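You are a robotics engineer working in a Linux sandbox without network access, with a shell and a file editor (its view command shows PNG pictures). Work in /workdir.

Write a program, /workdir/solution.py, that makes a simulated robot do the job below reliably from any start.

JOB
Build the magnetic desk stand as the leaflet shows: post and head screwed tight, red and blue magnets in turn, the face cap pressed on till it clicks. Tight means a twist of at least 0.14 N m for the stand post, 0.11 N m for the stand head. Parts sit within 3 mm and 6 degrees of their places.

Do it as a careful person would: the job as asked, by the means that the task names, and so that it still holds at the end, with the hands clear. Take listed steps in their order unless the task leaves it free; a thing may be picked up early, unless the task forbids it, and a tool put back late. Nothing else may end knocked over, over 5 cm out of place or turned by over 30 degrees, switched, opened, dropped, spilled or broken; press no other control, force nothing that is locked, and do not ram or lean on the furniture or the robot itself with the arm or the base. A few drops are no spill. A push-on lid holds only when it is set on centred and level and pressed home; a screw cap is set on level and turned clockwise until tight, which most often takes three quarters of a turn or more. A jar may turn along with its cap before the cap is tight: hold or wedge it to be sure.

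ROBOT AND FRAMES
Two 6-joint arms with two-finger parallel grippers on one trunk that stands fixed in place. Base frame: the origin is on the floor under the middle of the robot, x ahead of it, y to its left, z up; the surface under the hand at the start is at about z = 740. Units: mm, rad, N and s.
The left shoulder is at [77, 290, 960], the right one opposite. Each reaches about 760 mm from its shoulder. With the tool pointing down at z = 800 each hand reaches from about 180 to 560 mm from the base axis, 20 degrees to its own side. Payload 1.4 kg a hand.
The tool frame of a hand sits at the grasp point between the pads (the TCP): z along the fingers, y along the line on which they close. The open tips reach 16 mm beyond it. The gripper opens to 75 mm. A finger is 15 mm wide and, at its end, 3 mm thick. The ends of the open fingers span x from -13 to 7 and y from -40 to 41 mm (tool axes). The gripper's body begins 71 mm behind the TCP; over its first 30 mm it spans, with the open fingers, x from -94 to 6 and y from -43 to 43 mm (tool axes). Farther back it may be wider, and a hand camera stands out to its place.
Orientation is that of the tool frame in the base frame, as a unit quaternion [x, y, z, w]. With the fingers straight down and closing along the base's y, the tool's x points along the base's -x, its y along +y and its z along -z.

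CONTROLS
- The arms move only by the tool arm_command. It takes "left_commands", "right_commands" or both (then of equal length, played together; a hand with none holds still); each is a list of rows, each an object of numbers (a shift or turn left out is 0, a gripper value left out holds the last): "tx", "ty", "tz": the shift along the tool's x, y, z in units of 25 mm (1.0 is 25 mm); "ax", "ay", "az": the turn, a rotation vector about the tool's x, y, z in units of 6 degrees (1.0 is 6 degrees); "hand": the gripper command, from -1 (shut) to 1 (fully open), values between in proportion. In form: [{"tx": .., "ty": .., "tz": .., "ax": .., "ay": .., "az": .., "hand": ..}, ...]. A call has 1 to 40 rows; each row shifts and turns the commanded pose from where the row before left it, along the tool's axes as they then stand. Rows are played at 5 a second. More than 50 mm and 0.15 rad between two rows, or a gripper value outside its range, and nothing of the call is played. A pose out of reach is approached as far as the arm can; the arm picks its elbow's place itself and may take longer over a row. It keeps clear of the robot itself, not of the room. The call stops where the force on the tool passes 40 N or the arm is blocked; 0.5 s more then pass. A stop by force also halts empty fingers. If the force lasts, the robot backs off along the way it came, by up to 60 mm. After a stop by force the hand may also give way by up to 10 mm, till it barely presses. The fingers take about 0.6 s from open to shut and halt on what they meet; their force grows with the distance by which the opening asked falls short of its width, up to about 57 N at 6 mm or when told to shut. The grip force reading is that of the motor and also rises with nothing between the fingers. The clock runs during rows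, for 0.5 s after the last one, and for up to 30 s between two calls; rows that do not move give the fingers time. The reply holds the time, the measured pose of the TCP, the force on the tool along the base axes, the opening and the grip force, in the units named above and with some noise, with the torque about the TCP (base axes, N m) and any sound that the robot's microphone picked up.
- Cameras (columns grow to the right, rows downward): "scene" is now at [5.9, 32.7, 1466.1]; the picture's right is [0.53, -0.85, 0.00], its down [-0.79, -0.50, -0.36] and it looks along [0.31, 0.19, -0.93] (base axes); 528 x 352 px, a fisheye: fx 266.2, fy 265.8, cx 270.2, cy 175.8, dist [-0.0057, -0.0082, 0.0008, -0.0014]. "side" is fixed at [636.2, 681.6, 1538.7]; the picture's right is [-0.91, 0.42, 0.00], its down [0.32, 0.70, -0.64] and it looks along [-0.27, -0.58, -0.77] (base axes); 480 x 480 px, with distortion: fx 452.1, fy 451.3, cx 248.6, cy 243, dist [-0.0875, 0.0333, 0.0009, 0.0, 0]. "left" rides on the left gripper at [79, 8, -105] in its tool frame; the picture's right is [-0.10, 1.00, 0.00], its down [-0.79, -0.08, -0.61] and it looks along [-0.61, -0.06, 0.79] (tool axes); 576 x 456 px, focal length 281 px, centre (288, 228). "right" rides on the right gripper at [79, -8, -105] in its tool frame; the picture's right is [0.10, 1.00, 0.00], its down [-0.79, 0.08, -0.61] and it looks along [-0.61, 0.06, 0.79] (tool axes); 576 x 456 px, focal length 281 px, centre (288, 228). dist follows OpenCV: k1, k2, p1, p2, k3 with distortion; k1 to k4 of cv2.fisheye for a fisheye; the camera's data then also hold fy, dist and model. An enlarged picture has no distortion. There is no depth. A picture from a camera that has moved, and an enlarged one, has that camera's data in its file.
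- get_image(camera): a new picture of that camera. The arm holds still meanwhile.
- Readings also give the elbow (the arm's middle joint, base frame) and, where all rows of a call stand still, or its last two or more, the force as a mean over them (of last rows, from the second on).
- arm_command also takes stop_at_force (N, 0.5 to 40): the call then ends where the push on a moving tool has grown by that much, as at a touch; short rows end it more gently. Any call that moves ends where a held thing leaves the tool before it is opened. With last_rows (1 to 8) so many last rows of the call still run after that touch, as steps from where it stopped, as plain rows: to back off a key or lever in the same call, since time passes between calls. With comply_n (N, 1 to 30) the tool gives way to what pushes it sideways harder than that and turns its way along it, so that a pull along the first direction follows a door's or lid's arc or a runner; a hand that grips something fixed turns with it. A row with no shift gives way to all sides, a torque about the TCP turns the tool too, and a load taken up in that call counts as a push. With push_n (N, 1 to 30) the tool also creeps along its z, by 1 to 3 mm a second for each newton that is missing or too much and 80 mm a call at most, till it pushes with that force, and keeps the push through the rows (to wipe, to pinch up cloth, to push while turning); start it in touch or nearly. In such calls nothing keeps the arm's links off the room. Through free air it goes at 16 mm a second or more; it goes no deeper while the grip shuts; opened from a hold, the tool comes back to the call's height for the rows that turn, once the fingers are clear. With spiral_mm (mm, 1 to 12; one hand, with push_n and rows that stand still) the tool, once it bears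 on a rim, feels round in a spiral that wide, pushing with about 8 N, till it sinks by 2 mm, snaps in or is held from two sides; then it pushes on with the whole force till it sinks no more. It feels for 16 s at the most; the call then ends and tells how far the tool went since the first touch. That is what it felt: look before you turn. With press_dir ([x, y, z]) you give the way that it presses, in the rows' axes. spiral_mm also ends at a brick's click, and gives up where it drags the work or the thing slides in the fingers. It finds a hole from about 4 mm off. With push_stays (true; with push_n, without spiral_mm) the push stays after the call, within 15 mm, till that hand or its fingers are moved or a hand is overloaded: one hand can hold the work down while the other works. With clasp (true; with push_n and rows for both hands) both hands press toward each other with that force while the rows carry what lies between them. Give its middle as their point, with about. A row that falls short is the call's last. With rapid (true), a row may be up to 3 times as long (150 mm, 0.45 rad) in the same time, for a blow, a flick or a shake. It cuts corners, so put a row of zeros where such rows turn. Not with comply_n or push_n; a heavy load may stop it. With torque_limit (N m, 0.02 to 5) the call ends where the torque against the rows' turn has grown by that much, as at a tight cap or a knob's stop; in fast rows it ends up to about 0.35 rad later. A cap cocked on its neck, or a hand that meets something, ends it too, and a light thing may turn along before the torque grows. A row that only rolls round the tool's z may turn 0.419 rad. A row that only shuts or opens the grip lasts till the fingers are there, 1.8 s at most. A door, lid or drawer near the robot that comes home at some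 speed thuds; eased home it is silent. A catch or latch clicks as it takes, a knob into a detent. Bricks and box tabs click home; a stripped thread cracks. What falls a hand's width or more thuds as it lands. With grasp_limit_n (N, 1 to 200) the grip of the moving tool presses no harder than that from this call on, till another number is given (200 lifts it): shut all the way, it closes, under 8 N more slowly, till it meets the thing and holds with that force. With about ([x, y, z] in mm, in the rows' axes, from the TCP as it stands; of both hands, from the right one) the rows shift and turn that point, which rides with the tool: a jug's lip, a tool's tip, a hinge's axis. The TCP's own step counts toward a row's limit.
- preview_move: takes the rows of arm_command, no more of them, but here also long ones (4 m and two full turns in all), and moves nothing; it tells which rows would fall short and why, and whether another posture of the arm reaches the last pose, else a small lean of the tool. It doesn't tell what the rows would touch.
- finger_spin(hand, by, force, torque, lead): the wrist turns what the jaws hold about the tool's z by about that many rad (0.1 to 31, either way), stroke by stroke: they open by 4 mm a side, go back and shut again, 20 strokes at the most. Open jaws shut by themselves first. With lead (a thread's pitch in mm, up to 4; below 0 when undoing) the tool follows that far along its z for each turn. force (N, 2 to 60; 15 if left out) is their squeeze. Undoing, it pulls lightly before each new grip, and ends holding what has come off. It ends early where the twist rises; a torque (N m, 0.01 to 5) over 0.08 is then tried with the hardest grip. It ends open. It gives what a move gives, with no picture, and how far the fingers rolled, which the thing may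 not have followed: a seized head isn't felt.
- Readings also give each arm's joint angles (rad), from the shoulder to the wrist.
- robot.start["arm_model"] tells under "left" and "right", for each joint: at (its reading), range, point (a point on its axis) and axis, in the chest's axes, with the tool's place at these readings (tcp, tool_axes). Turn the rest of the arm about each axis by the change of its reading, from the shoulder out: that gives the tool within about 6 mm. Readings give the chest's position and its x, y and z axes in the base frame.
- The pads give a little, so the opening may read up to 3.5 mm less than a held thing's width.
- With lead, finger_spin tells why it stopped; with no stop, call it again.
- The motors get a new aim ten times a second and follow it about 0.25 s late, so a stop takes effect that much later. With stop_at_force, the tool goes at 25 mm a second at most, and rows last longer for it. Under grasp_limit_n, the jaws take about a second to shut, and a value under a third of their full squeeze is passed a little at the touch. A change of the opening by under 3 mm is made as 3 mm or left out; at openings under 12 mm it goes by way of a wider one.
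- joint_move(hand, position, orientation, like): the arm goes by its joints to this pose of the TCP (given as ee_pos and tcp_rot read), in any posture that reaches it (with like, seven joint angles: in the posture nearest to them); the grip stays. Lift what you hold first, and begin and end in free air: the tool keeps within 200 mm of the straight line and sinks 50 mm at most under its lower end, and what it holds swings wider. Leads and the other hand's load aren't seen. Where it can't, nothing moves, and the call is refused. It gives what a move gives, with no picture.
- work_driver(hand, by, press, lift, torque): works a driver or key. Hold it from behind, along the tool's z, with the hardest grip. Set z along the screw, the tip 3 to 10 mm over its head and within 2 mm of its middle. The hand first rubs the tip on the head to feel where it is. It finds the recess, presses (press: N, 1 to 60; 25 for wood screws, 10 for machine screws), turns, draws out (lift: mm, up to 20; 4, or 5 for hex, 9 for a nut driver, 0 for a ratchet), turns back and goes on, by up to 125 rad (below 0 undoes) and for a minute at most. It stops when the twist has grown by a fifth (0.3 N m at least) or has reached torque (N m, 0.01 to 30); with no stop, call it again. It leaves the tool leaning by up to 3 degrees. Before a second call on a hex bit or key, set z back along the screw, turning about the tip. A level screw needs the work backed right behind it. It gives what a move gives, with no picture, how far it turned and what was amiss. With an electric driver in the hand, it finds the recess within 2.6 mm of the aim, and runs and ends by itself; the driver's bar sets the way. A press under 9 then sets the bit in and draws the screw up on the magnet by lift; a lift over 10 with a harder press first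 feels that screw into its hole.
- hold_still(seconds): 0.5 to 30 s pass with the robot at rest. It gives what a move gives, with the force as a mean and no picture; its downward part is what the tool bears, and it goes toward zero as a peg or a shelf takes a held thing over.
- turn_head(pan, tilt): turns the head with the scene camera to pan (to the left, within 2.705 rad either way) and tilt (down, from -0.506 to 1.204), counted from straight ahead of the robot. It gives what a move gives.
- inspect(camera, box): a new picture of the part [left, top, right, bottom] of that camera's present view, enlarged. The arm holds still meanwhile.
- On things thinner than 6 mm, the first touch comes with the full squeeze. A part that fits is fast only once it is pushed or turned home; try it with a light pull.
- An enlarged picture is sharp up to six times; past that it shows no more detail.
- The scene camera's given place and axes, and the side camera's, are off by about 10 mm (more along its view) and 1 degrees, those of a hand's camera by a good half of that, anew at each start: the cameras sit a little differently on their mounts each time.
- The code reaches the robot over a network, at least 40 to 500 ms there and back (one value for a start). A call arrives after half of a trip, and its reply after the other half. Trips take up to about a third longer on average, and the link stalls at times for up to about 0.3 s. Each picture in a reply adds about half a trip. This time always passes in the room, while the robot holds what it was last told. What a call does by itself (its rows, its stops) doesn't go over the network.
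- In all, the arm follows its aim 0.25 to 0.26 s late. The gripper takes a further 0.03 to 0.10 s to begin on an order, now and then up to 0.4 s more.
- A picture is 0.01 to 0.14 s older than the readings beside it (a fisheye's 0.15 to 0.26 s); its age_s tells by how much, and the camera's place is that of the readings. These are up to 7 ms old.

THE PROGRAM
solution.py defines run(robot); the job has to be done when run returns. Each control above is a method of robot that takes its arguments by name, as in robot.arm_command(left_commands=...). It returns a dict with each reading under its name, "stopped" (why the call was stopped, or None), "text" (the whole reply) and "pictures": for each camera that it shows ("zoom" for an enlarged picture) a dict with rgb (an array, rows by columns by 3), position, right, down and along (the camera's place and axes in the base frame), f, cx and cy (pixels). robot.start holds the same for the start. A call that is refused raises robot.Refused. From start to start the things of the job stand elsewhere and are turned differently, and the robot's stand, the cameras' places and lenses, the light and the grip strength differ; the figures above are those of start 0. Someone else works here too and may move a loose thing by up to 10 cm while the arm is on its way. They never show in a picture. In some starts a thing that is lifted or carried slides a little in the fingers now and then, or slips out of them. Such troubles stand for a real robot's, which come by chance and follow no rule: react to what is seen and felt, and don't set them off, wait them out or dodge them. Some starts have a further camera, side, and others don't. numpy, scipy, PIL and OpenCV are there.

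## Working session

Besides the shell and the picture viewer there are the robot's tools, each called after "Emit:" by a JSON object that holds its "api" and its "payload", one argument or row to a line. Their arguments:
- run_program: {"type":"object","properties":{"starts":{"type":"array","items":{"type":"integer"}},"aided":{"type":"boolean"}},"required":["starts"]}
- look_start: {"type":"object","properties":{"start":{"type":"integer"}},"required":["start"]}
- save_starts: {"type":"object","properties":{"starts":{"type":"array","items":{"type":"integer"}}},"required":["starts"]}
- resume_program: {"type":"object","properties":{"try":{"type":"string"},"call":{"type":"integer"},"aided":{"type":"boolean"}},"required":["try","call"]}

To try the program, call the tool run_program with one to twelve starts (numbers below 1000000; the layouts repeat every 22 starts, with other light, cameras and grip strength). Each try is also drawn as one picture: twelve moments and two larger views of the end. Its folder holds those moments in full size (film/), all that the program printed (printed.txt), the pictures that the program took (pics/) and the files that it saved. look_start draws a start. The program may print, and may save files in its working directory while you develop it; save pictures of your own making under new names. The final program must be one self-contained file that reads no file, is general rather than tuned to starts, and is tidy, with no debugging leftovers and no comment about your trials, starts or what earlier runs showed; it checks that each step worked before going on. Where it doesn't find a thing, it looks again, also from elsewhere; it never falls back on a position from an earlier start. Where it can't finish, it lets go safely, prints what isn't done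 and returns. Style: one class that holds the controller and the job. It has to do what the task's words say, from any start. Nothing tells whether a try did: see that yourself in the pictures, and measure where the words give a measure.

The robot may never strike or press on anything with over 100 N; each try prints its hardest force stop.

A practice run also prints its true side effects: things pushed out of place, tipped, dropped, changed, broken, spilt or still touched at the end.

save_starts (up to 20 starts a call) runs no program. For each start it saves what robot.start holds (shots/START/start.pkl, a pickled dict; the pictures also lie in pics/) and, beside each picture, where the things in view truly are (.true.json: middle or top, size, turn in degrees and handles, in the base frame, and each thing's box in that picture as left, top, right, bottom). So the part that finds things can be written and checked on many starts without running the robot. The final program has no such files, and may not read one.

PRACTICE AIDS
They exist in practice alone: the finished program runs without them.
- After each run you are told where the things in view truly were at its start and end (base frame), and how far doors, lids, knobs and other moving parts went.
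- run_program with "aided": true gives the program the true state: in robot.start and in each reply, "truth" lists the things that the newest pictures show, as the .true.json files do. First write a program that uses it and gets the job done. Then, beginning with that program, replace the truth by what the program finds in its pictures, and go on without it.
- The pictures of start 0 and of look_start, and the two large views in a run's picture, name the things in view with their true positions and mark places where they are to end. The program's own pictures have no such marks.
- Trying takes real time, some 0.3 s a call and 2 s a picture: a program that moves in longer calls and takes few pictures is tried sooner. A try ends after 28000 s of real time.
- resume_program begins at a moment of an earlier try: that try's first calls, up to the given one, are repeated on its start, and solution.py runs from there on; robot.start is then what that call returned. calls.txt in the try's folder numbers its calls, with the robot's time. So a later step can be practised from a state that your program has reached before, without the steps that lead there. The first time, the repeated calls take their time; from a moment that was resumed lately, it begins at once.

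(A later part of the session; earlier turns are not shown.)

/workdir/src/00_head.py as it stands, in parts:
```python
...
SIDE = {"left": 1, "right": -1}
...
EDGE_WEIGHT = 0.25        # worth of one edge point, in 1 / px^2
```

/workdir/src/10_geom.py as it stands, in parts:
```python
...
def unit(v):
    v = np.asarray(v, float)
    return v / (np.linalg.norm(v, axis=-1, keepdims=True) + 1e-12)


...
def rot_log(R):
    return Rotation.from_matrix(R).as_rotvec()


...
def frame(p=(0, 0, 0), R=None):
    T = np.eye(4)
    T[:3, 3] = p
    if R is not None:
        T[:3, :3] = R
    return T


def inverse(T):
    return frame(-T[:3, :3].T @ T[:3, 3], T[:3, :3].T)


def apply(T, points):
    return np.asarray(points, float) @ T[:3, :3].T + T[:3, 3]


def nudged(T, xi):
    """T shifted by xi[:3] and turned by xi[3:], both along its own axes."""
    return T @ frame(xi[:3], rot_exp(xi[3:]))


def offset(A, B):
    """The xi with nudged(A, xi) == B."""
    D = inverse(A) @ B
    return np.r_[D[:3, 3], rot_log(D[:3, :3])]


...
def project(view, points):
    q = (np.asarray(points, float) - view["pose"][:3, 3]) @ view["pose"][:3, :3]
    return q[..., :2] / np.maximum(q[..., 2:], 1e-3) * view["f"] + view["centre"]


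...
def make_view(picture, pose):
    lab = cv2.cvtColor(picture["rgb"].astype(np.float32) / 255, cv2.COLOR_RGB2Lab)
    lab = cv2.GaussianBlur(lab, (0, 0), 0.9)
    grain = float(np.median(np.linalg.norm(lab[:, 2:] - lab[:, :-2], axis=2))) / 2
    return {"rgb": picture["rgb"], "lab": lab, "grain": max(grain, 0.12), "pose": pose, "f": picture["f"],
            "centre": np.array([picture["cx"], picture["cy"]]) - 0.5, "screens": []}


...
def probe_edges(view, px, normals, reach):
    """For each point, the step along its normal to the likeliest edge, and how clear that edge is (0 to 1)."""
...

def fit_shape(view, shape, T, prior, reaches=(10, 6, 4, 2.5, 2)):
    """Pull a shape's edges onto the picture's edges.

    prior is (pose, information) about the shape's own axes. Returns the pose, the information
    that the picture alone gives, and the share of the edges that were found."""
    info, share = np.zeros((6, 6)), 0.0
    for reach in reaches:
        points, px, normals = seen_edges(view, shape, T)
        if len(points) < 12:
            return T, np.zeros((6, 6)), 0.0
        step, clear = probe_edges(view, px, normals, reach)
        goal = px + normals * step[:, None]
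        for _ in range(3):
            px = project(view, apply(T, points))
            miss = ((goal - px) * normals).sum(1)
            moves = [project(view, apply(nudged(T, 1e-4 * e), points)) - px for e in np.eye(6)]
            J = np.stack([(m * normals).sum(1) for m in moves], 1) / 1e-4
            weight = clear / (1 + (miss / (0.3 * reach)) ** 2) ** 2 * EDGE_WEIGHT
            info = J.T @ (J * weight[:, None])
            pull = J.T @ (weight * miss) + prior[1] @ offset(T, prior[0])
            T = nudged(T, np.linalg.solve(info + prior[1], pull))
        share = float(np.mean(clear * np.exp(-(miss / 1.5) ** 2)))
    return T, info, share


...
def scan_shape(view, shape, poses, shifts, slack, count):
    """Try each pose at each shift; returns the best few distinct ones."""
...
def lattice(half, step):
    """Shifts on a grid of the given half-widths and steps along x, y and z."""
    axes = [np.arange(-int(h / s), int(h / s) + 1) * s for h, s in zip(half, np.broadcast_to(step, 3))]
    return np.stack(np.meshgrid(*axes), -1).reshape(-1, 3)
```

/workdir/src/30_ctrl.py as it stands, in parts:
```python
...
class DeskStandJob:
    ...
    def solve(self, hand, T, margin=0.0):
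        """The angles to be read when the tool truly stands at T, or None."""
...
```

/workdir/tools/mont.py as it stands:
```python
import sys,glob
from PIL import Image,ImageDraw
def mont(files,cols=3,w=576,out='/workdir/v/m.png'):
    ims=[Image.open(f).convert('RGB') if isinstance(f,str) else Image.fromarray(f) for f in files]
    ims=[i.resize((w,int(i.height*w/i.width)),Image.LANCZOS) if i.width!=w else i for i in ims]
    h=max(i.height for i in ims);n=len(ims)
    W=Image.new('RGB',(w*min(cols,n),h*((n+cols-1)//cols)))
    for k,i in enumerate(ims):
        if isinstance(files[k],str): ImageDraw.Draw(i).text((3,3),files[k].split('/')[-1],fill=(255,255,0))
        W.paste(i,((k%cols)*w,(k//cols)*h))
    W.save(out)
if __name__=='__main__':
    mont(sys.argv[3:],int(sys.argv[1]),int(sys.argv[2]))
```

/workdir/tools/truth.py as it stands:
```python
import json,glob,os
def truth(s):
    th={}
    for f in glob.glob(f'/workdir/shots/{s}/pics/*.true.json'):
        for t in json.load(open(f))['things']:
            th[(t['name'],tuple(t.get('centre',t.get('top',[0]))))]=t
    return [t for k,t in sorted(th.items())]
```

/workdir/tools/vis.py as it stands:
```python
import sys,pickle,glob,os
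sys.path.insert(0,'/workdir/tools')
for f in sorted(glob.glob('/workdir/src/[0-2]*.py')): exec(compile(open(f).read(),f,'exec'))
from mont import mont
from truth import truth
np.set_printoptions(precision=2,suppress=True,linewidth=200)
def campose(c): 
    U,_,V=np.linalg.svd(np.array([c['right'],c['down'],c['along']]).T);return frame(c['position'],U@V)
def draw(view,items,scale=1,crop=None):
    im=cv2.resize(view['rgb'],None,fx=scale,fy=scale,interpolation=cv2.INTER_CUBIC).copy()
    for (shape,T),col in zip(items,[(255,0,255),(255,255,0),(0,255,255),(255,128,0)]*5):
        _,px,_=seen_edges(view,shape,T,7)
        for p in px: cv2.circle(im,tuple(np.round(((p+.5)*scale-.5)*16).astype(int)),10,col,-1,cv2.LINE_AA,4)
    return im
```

View /workdir/start0/pics/000_scene.png

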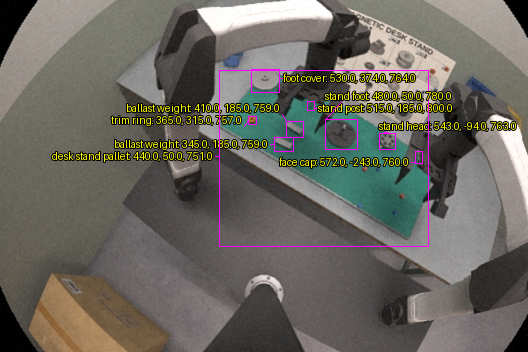

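```bash
cd /workdir && python3 tools/mont.py 3 528 runs/010_start11/pics/00[789]_zoom.png runs/010_start6/pics/00[789]_zoom.png && ls runs/006_start0/pics | grep png | tr '\n' ' ' && cat runs/006_start0/solution.py | tail -40; python3 -c "
import sys;sys.path.insert(0,'tools')
from truth import truth
for t in truth(0):print(t)
"
```

```text
000_left.png 000_right.png 000_scene.png 000_side.png 005_left.png 007_zoom.png 011_zoom.png 016_zoom.png 020_zoom.png 025_zoom.png 029_zoom.png 035_zoom.png 039_zoom.png 043_zoom.png 048_zoom.png 052_right.png 055_right.png 059_right.png 062_right.png 065_zoom.png     out=[]
    for i in range(n):
        R=A[:3,:3]@Ro.from_rotvec(w*i/n).as_matrix();t=R.T@d/n/25;a=np.degrees(w/n)/6
        o=dict(tx=t[0],ty=t[1],tz=t[2],ax=a[0],ay=a[1],az=a[2])
        if hand is not None:o['hand']=hand
        out.append({k:float(v) for k,v in o.items()})
    return out
def err(A,B):
    return B[:3,3]-A[:3,3],np.degrees(Ro.from_matrix(B[:3,:3]@A[:3,:3].T).as_rotvec())
def run(robot):
    C={h:pose(robot.start,h) for h in('left','right')}
    log=[]
    def go(h,B,hand=None):
        r=robot.arm_command(**{h+'_commands':rows(C[h],B,hand=hand)+[{}]*3});C[h]=B.copy();return r
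    def shot(h,tag,P=None,half=60):
        r=robot.hold_still(seconds=0.5)
        if P is None: c=robot.get_image(camera=h)['pictures'][h]
        else:
            T=pose(r,h);cp=T[:3,:3]@[79,8 if h=='left' else -8,-105]+T[:3,3]
            s=1 if h=='left' else -1
            A=T[:3,:3]@np.array([[-.1*s,1,0],[-.79,-.08*s,-.61],[-.61,-.06*s,.79]]).T
            q=A.T@(np.array(P)-cp);u=q[:2]/q[2]*281+[288,228]
            c=robot.inspect(camera=h,box=[int(u[0]-half),int(u[1]-half),int(u[0]+half),int(u[1]+half)])['pictures']['zoom']
        log.append((tag,h,r,c))
    go('left',mk([450,120,950]))
    go('left',mk([480,50,860]));shot('left','foot');shot('left','foot',[480,50,775],100)
    go('left',mk([480,50,850],0,25));shot('left','foot',[480,50,775],110)
    go('left',mk([400,185,900]));go('left',mk([400,185,810]));shot('left','ballast',[410,185,760],70)
    go('left',mk([470,185,880],0,35));shot('left','post',[515,185,800],110)
    go('left',mk([420,300,900]));go('left',mk([365,315,800]));shot('left','ring',[365,315,757],50)
    go('left',mk([500,374,830],0,25));shot('left','cover',[530,374,760],100)
    go('left',mk([400,300,950]))
    go('right',mk([500,-100,900]));go('right',mk([530,-94,820]));shot('right','head',[543,-94,765],65)
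    go('right',mk([510,-94,830],0,35));shot('right','head',[543,-94,765],65)
    go('right',mk([540,-243,830],0,35));shot('right','cap',[572,-243,760],65)
    go('right',mk([400,-216,850]));go('right',mk([400,-216,800]));shot('right','mag',[400,-216,758],40)
    for g in (1,0,-0.6,-1):
        go('right',mk([400,-160,830]),g);shot('right','fing%s'%g)
    shot('right','tips',[400,-160,830],50)
    pickle.dump(log,open('log.pkl','wb'))
{'name': 'ballast weight', 'centre': [345.0, 185.0, 759.0], 'size': [54.0, 20.0, 15.0], 'yaw': -87.0, 'tilt': 0, 'foot_top_z': [752.0, 767.0], 'box': [317, 127, 365, 152]}
{'name': 'ballast weight', 'centre': [410.0, 185.0, 759.0], 'size': [54.0, 20.0, 15.0], 'yaw': -94.0, 'tilt': 0, 'foot_top_z': [752.0, 767.0], 'box': [318, 180, 362, 199]}
{'name': 'blue magnet', 'centre': [298.0, -106.0, 758.0], 'size': [12.0, 12.0, 12.0], 'yaw': -91.0, 'tilt': 0, 'foot_top_z': [752.0, 764.0], 'box': [82, 109, 99, 122]}
{'name': 'blue magnet', 'centre': [340.0, -216.0, 758.0], 'size': [12.0, 12.0, 12.0], 'yaw': -90.0, 'tilt': 0, 'foot_top_z': [752.0, 764.0], 'box': [17, 150, 34, 162]}
{'name': 'blue magnet', 'centre': [437.0, -108.0, 758.0], 'size': [12.0, 12.0, 12.0], 'yaw': 151.0, 'tilt': 0, 'foot_top_z': [752.0, 764.0], 'box': [129, 211, 141, 222]}
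{'name': 'desk stand pallet', 'centre': [440.0, 50.0, 751.0], 'size': [700.0, 300.0, 23.0], 'yaw': -90.0, 'tilt': 0, 'foot_top_z': [740.0, 763.0], 'box': [0, 70, 549, 290]}
{'name': 'face cap', 'centre': [572.0, -243.0, 760.0], 'size': [59.0, 59.0, 16.0], 'yaw': -43.0, 'tilt': 0, 'foot_top_z': [752.0, 768.0], 'box': [70, 270, 109, 299]}
{'name': 'foot cover', 'centre': [530.0, 374.0, 764.0], 'size': [100.0, 100.0, 25.0], 'yaw': -153.0, 'tilt': 0, 'foot_top_z': [752.0, 777.0], 'box': [431, 225, 504, 279]}
{'name': 'red magnet', 'centre': [400.0, -216.0, 758.0], 'size': [12.0, 12.0, 12.0], 'yaw': -90.0, 'tilt': 0, 'foot_top_z': [752.0, 764.0], 'box': [44, 192, 58, 203]}
{'name': 'red magnet', 'centre': [411.0, -69.0, 758.0], 'size': [12.0, 12.0, 12.0], 'yaw': 22.0, 'tilt': 0, 'foot_top_z': [752.0, 764.0], 'box': [148, 193, 160, 205]}
{'name': 'red magnet', 'centre': [608.0, 64.0, 746.0], 'size': [12.0, 12.0, 12.0], 'yaw': 130.0, 'tilt': 0, 'foot_top_z': [740.0, 752.0], 'box': [263, 285, 271, 294]}
{'name': 'stand foot', 'centre': [480.0, 50.0, 780.0], 'size': [100.0, 100.0, 56.0], 'yaw': -90.0, 'tilt': 0, 'foot_top_z': [752.0, 808.0], 'box': [212, 205, 280, 263]}
{'name': 'stand head', 'centre': [543.0, -94.0, 763.0], 'size': [59.0, 59.0, 23.0], 'yaw': 141.0, 'tilt': 0, 'foot_top_z': [752.0, 775.0]}
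{'name': 'stand post', 'centre': [515.0, 185.0, 800.0], 'size': [20.0, 20.0, 96.0], 'yaw': -90.0, 'tilt': 0, 'foot_top_z': [752.0, 848.0], 'box': [331, 244, 352, 298]}
{'name': 'trim ring', 'centre': [365.0, 315.0, 757.0], 'size': [24.0, 24.0, 10.0], 'yaw': -90.0, 'tilt': 0, 'foot_top_z': [752.0, 762.0], 'box': [438, 138, 463, 160]}
```

View /workdir/v/m.png

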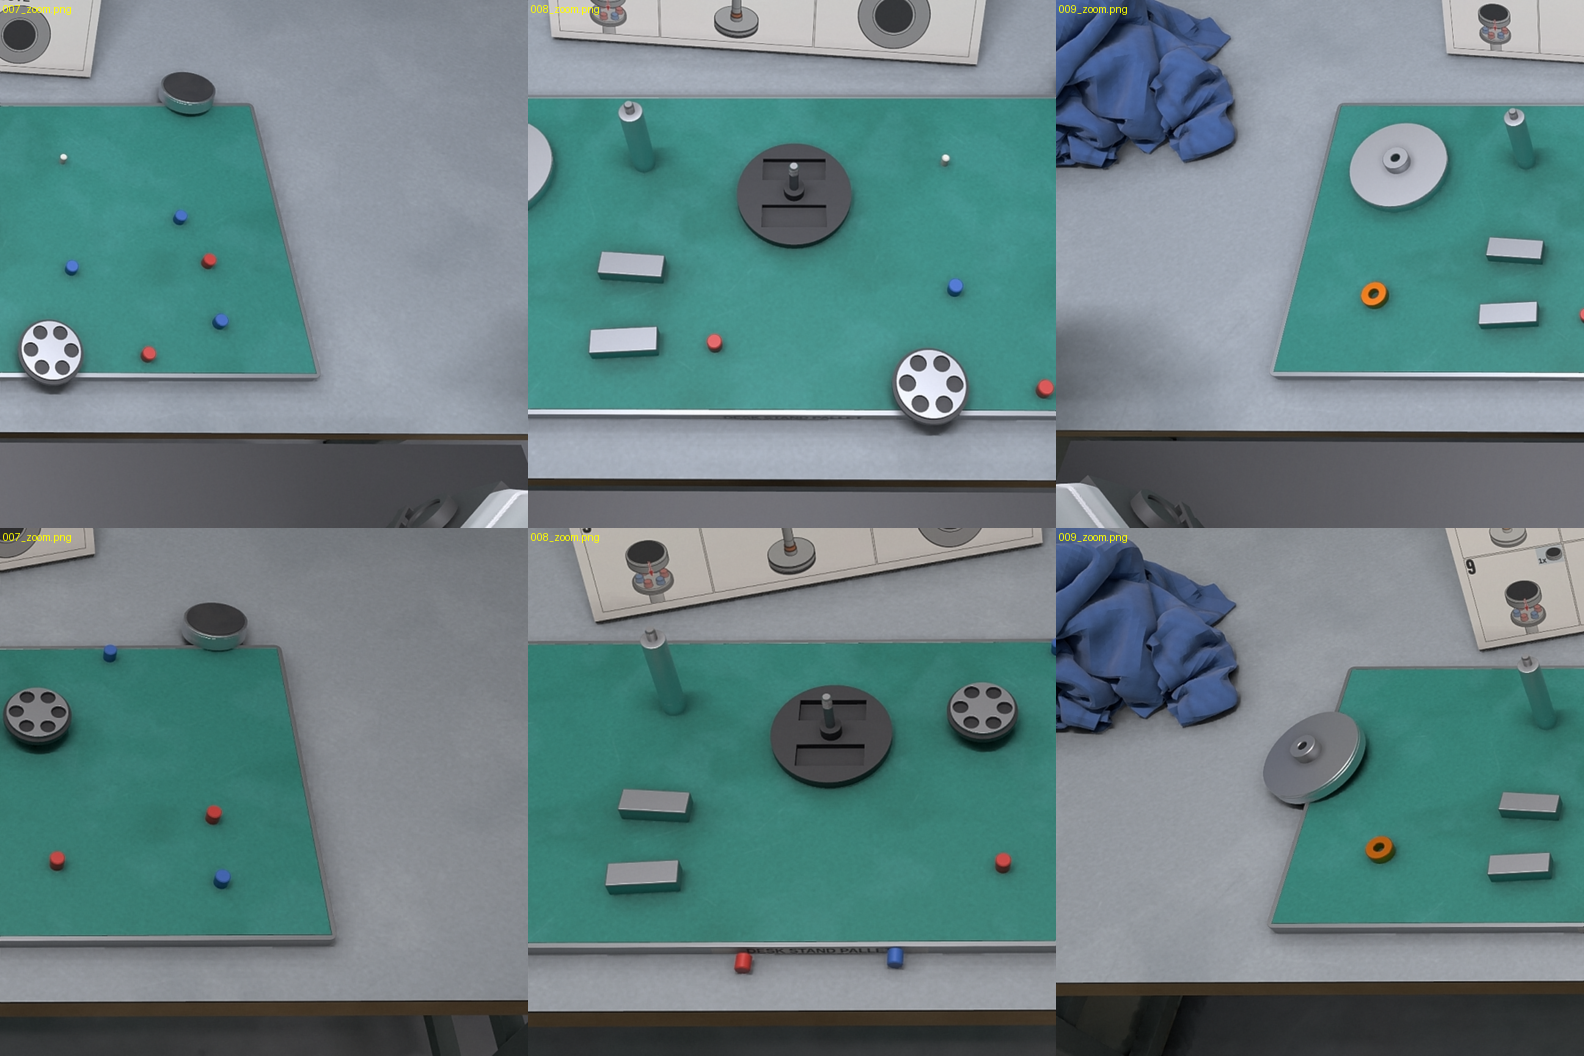

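```bash
cd /workdir && python3 tools/mont.py 4 400 runs/006_start0/pics/0{07,11,16,20,25,29,35,39,43,48,65}_zoom.png runs/010_start11/pics/014_zoom.png
```

```text
(no output)
```

View /workdir/v/m.png

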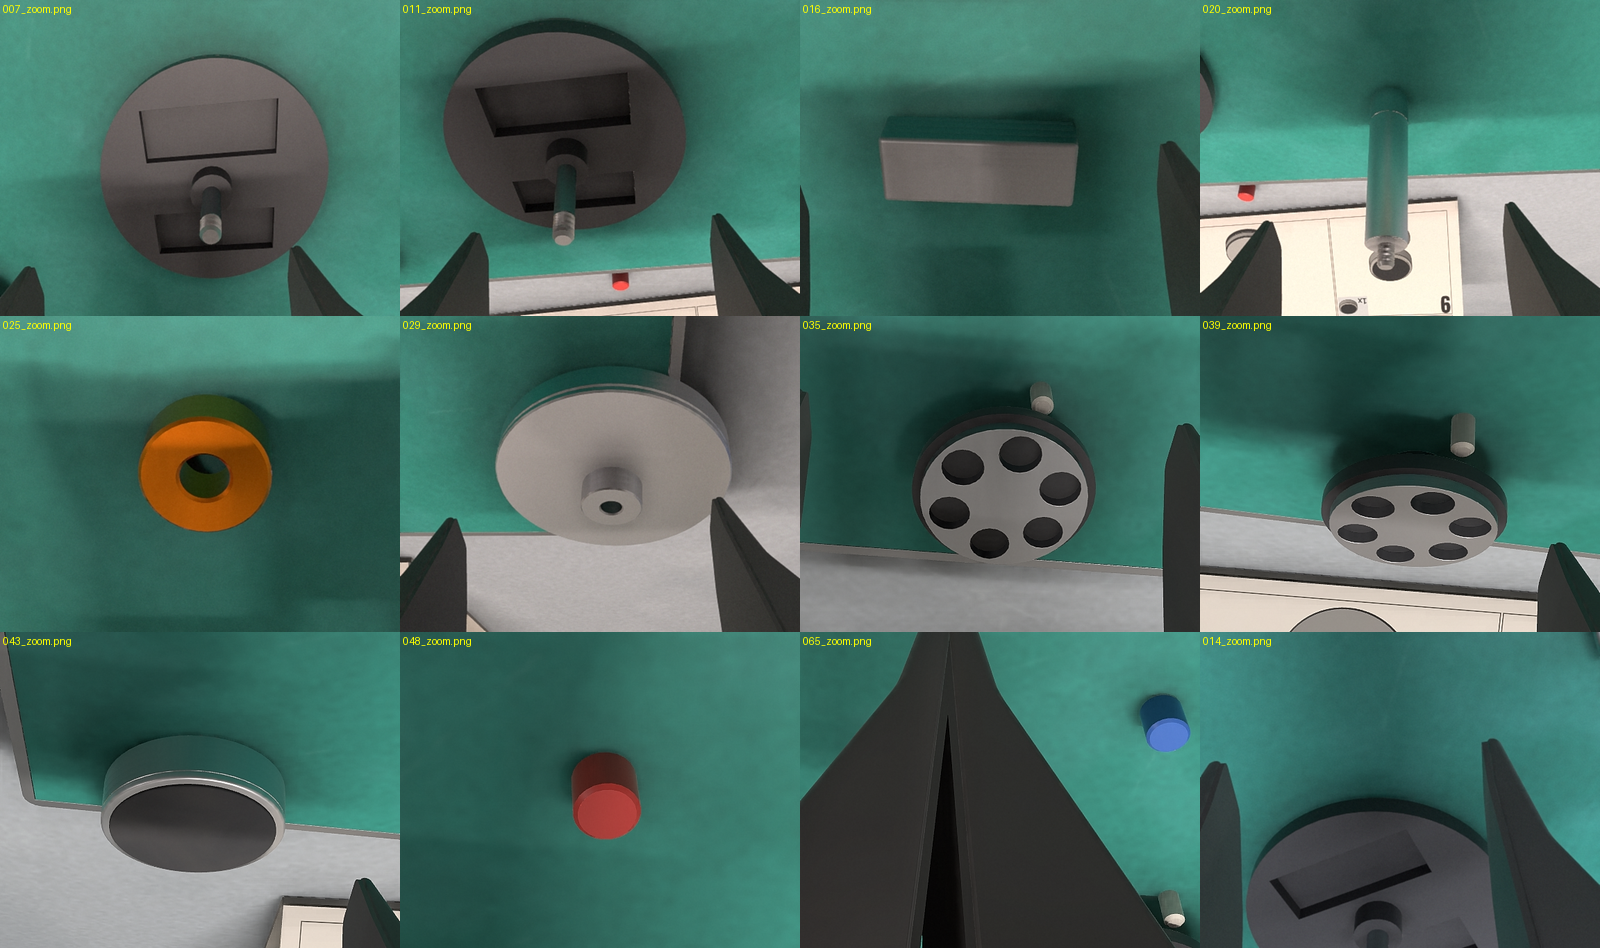

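```bash
cd /workdir && python3 - <<'E'
import re
s=open('src/10_geom.py').read()
old=s[s.index("        for _ in range(3):\n            px = project(view, apply(T, points))"):s.index("        share = float(np.mean(clear * np.exp")]
new='''        for _ in range(3):
            px, J = edge_rates(view, T, points, normals)
            miss = ((goal - px) * normals).sum(1)
            weight = clear / (1 + (miss / (0.3 * reach)) ** 2) ** 2 * EDGE_WEIGHT
            info = J.T @ (J * weight[:, None])
            pull = J.T @ (weight * miss) + prior[1] @ offset(T, prior[0])
            T = nudged(T, np.linalg.solve(info + prior[1], pull))
'''
s=s.replace(old,new)
s=s.replace('''def fit_shape(view''','''def edge_rates(view, T, points, normals):
    """Where a shape's points show, and how far they move along their normals as the shape is nudged."""
    C = inverse(view["pose"]) @ T
    q = apply(C, points)
    flat = q[:, :2] / q[:, 2:]
    push = np.c_[normals, -(normals * flat).sum(1)] * view["f"] / q[:, 2:] @ C[:3, :3]
    return flat * view["f"] + view["centre"], np.c_[push, np.cross(points, push)]


def fit_shape(view''')
s=s.replace('''    return Rotation.from_matrix(R).as_rotvec()''','''    axis = np.array([R[2, 1] - R[1, 2], R[0, 2] - R[2, 0], R[1, 0] - R[0, 1]]) / 2
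    sine = math.sqrt(axis @ axis)
    cosine = (R[0, 0] + R[1, 1] + R[2, 2] - 1) / 2
    if cosine < -0.99:
        return Rotation.from_matrix(R).as_rotvec()
    return axis * (math.atan2(sine, cosine) / sine if sine > 1e-12 else 1.0)''')
open('src/10_geom.py','w').write(s)
E
python3 - <<'E'
import sys;sys.path.insert(0,'/workdir/tools')
from vis import *
ims=[]
for s in (11,22):
    L=pickle.load(open(f'/workdir/runs/010_start{s}/log.pkl','rb'))
    for h,w,lens,p in L['tips']:
        print(s,h,w,lens[:3,3],p['f'])
        if s==11: ims.append(p['rgb'])
mont(ims,3,576)
E
```

```text
11 left 15.8 [  78.99    8.21 -105.24] 1281.2
11 left 43.8 [  78.99    8.21 -105.24] 1172.7
11 left 69.8 [  78.99    8.21 -105.24] 851.8
11 right 16.2 [  78.96   -7.27 -105.52] 1281.2
11 right 44.2 [  78.96   -7.27 -105.52] 1172.7
11 right 70.2 [  78.96   -7.27 -105.52] 851.8
22 left 15.5 [  78.67    8.1  -104.78] 1281.2
22 left 43.5 [  78.67    8.1  -104.78] 1172.7
22 left 69.5 [  78.67    8.1  -104.78] 851.8
22 right 15.8 [  79.28   -7.41 -104.92] 1281.2
22 right 43.8 [  79.28   -7.41 -104.92] 1172.7
22 right 69.8 [  79.28   -7.41 -104.92] 851.8
```

View /workdir/v/m.png

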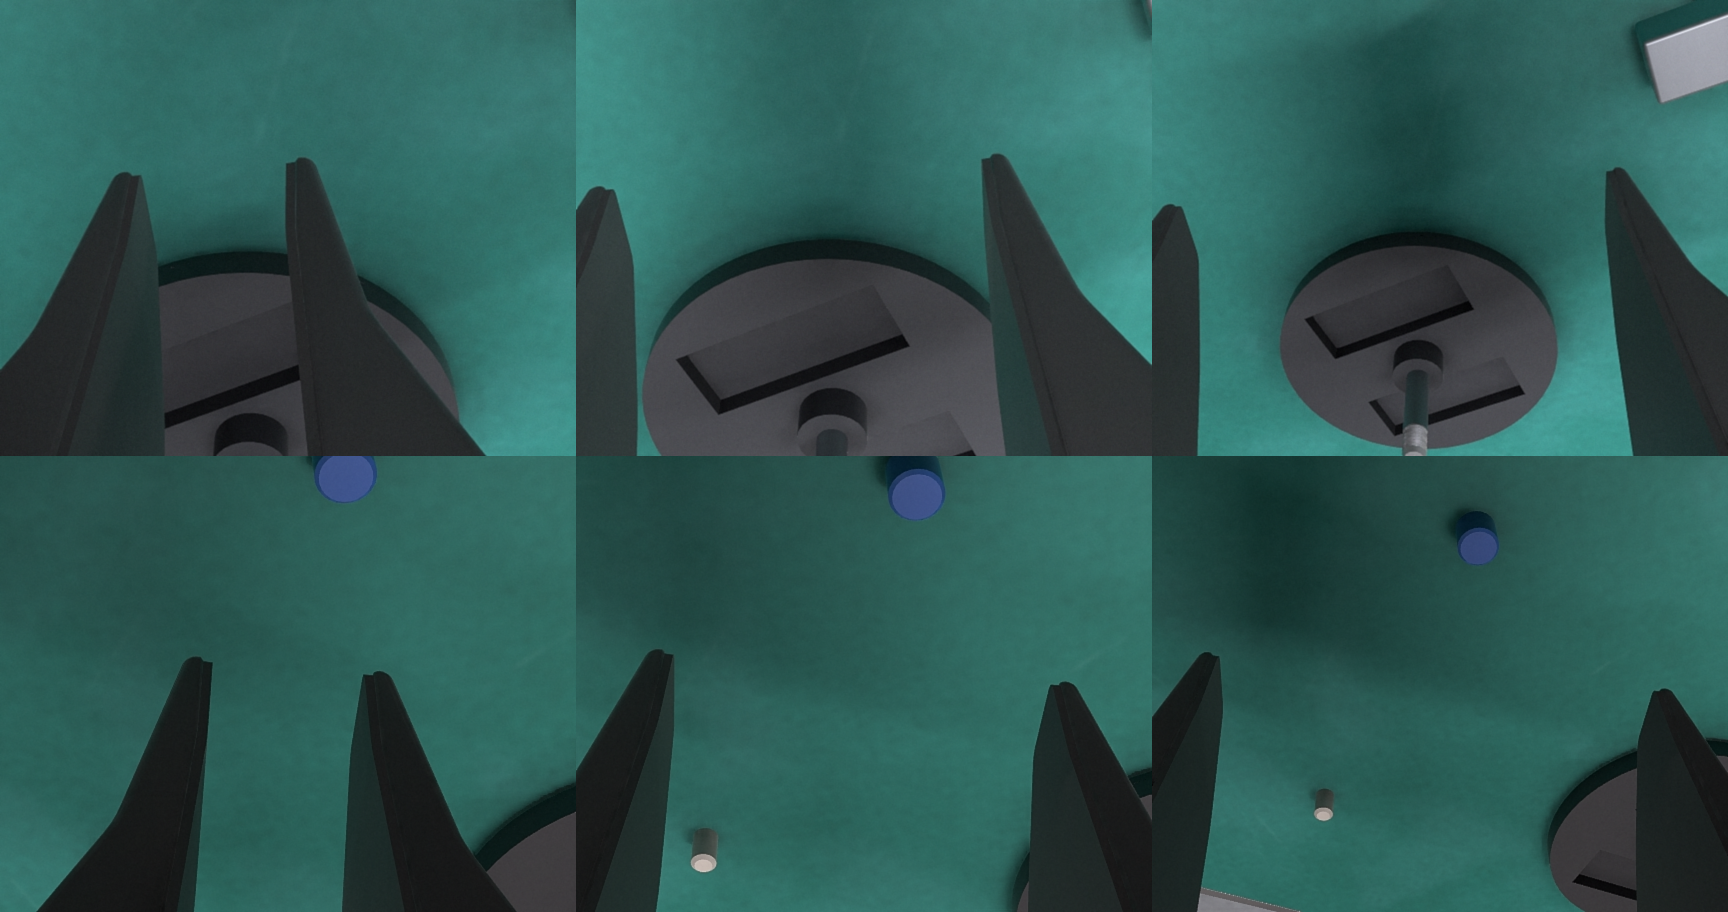

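```bash
cd /workdir && cat > tools/m7.py <<'E'
from vis import *
from scipy.optimize import least_squares
def fingers(w,t0=3.0,zk=0.,tk=6.5,t2=13.,x1=-4.,xb=-22.,x2=7.,zt=16.):
    lines=[];solids=[]
    for s in(-1,1):
        P=lambda x,t,z:(x,s*(w/2+t),z)
        lines+=[(P(7,t0,zt-.7),P(7,tk,zk)),(P(7,tk,zk),P(x2,t2,-12)),(P(7,0,16),P(x2,0,-12)),(P(7,0,16),P(x1,0,16)),(P(x1,0,16),P(xb,0,0)),(P(7,0,16),P(7,t0-1,16))]
    return dict(lines=lines)
def pts(w,P,n=12):
    o=[];t=[];k=[]
    for i,(a,b) in enumerate(fingers(w,**P)['lines']):
        a,b=np.array(a,float),np.array(b,float);m=3 if i%6==5 else n
        o.append(a+np.outer((np.arange(m)+1)/(m+1),b-a));t.append(np.tile(unit(b-a),(m,1)));k+=[i]*m
    return np.vstack(o),np.vstack(t),np.array(k)
S=[]
for s in (11,15,22):
    L=pickle.load(open(f'/workdir/runs/010_start{s}/log.pkl','rb'))
    for h in SIDE:
        S.append([(w,lens,make_view(p,lens@frame(R=campose(p)[:3,:3].T@np.eye(3))),p) for hh,w,lens,p in L['tips'] if hh==h])
print({k:v for k,v in S[0][0][3].items() if k!='rgb'})
E
python3 tools/m7.py; cat runs/010_start11/pics/011_zoom.json; echo; cat runs/010_start11/pics/014_zoom.json;  echo; cat runs/010_start11/pics/000_left.json
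```

```text
{'position': array([242.7,  98.8, 989.8]), 'right': array([ 0.44,  0.9 , -0.  ]), 'down': array([ 0.72, -0.35,  0.6 ]), 'along': array([ 0.54, -0.27, -0.8 ]), 'f': 1281.2, 'cx': 288.0, 'cy': 310.1, 'age_s': 0.016}
{"position": [242.7, 98.8, 989.8], "right": [0.4413, 0.8973, -0.0033], "down": [0.7195, -0.3517, 0.5988], "along": [0.5362, -0.2666, -0.8009], "f": 1281.2, "cx": 288.0, "cy": 310.1, "age_s": 0.016}
{"position": [243.4, 98.0, 988.9], "right": [0.4419, 0.897, -0.0049], "down": [0.7157, -0.3493, 0.6048], "along": [0.5408, -0.2708, -0.7964], "f": 1172.7, "cx": 288.0, "cy": 303.1, "age_s": 0.043}
{"position": [188.5, 64.2, 1095.6], "right": [0.1098, 0.9939, 0.0047], "down": [0.7815, -0.0892, 0.6175], "along": [0.6142, -0.0641, -0.7866], "f": 281.0, "cx": 288.0, "cy": 228.0, "age_s": 0.022}
```

```bash
cd /workdir && cat > tools/m7.py <<'E'
from vis import *
from scipy.optimize import least_squares
def fingers(w,t0=3.0,zk=0.,tk=6.5,t2=13.,x1=-4.,xb=-22.,x2=7.,zt=16.3):
    lines=[]
    for s in(-1,1):
        P=lambda x,t,z:(x,s*(w/2+t),z)
        lines+=[(P(7,t0,15.3),P(7,tk,zk)),(P(7,tk,zk),P(7,t2,-12)),(P(7,0,16),P(x2,0,-12)),(P(7,0,16),P(x1,0,16)),(P(x1,0,16),P(xb,0,0)),(P(7,0.8,zt),P(7,2.6,zt))]
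    return dict(lines=lines)
def pts(w,P,n=12):
    o=[];t=[];k=[]
    for i,(a,b) in enumerate(fingers(w,**P)['lines']):
        a,b=np.array(a,float),np.array(b,float);m=3 if i%6==5 else n
        o.append(a+np.outer((np.arange(m)+1)/(m+1),b-a));t.append(np.tile(unit(b-a),(m,1)));k+=[i]*m
    return np.vstack(o),np.vstack(t),np.array(k)
S=[]
for s in (11,15,22):
    L=pickle.load(open(f'/workdir/runs/010_start{s}/log.pkl','rb'))
    for h in SIDE:
        S.append([(w,make_view(p,lens)) for hh,w,lens,p in L['tips'] if hh==h])
P=dict(t0=3.0,zk=0.,tk=6.5,t2=13.,x1=-4.,xb=-22.,zt=16.3);free=list(P)
def sil(v,w,T,p,k):
    e=apply(inverse(T),v['pose'][:3,3]);s=np.where(k<6,-1,1);inner=(s*(s*w/2-e[1])>0);j=k%6
    return np.where(inner,j!=2,(j!=3)&(j!=4))
Ts=[]
for G in S:
    w,v=G[0]
    c=scan_shape(v,fingers(w),[np.eye(4)],lattice((12,12,0),.4),3,1)[0];Ts.append(c);print(c[:3,3])
B=np.zeros(len(S))
for reach in(14,10,8,6,4,3,2,2):
    D=[]
    for G,T,b in zip(S,Ts,B):
        for w,v in G:
            p,t,k=pts(w+b,P);px=project(v,apply(T,p));a=unit(project(v,apply(T,p+.1*t))-px);n=np.c_[-a[:,1],a[:,0]]
            st,cl=probe_edges(v,px,n,reach);cl=cl*sil(v,w,T,p,k)*((px>4).all(1)&(px<(570,450)).all(1));D.append((px+n*st[:,None],n,cl))
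    def res(x):
        Q={k:P[k]+d for k,d in zip(free,x)};o=[x[:len(free)]/5];i=0
        for G,T,b,y in zip(S,Ts,B,x[len(free):].reshape(-1,7)):
            T2=nudged(T,y[:6]);C=offset(G[0][1]['pose'],inverse(T2)@G[0][1]['pose'])
            o.append(np.r_[C[:3]/5,C[3:]/.01,(b+y[6])/.4]*.5)
            for w,v in G:
                g,n,cl=D[i];i+=1;o.append(((project(v,apply(T2,pts(w+b+y[6],Q)[0]))-g)*n).sum(1)*np.sqrt(cl))
        return np.concatenate(o)
    r=least_squares(res,np.zeros(len(free)+7*len(S)),loss='cauchy',f_scale=.25*reach,x_scale='jac',max_nfev=8)
    for k,d in zip(free,r.x):P[k]+=d
    Y=r.x[len(free):].reshape(-1,7);Ts=[nudged(T,y[:6]) for T,y in zip(Ts,Y)];B+=Y[:,6]
print({k:round(v,2) for k,v in P.items()},np.median(np.abs(r.fun[r.fun!=0])),B)
for G,T in zip(S,Ts):
    C=offset(G[0][1]['pose'],inverse(T)@G[0][1]['pose']);print(G[0][0],C[:3],np.degrees(C[3:]),(inverse(T)@G[0][1]['pose'])[:3,3])
mont([draw(v,[(fingers(w+b,**P),T)]) for G,T,b in list(zip(S,Ts,B))[2:4] for w,v in G],3,576)
E
time python3 tools/m7.py
```

```text
[-1.6 -7.6  0. ]
[-7.2  0.8  0. ]
[-1.6 -1.6  0. ]
[-7.2 -6.8  0. ]
[-2.4  0.4  0. ]
[-8.  -1.6  0. ]
{'t0': np.float64(2.98), 'zk': np.float64(-4.96), 'tk': np.float64(6.6), 't2': np.float64(12.06), 'x1': np.float64(-3.98), 'xb': np.float64(-18.16), 'zt': np.float64(16.25)} 0.10802753596163449 [ 0.07  0.01 -0.02  0.15  0.16  0.06]
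15.8 [ 7.05 -2.11  1.27] [-0.22 -0.09 -0.11] [  79.2    15.31 -102.94]
16.2 [-0.84 -6.24  3.32] [0.06 0.3  0.34] [ 81.76  -8.39 -99.08]
16.2 [-0.3   1.7  -6.04] [0.44 0.69 0.02] [  80.93    8.35 -110.84]
15.8 [ 7.21 -5.7  -2.13] [-0.37  0.15 -0.65] [  85.6    -1.07 -104.08]
15.5 [-0.39 -2.88  7.82] [0.23 0.02 0.48] [ 76.2    7.46 -96.84]
15.8 [ 2.2  -5.65  6.23] [ 0.71  0.01 -0.57] [ 80.12  -5.27 -96.54]
real	0m18.708s
user	0m23.340s
sys	0m0.390s
```

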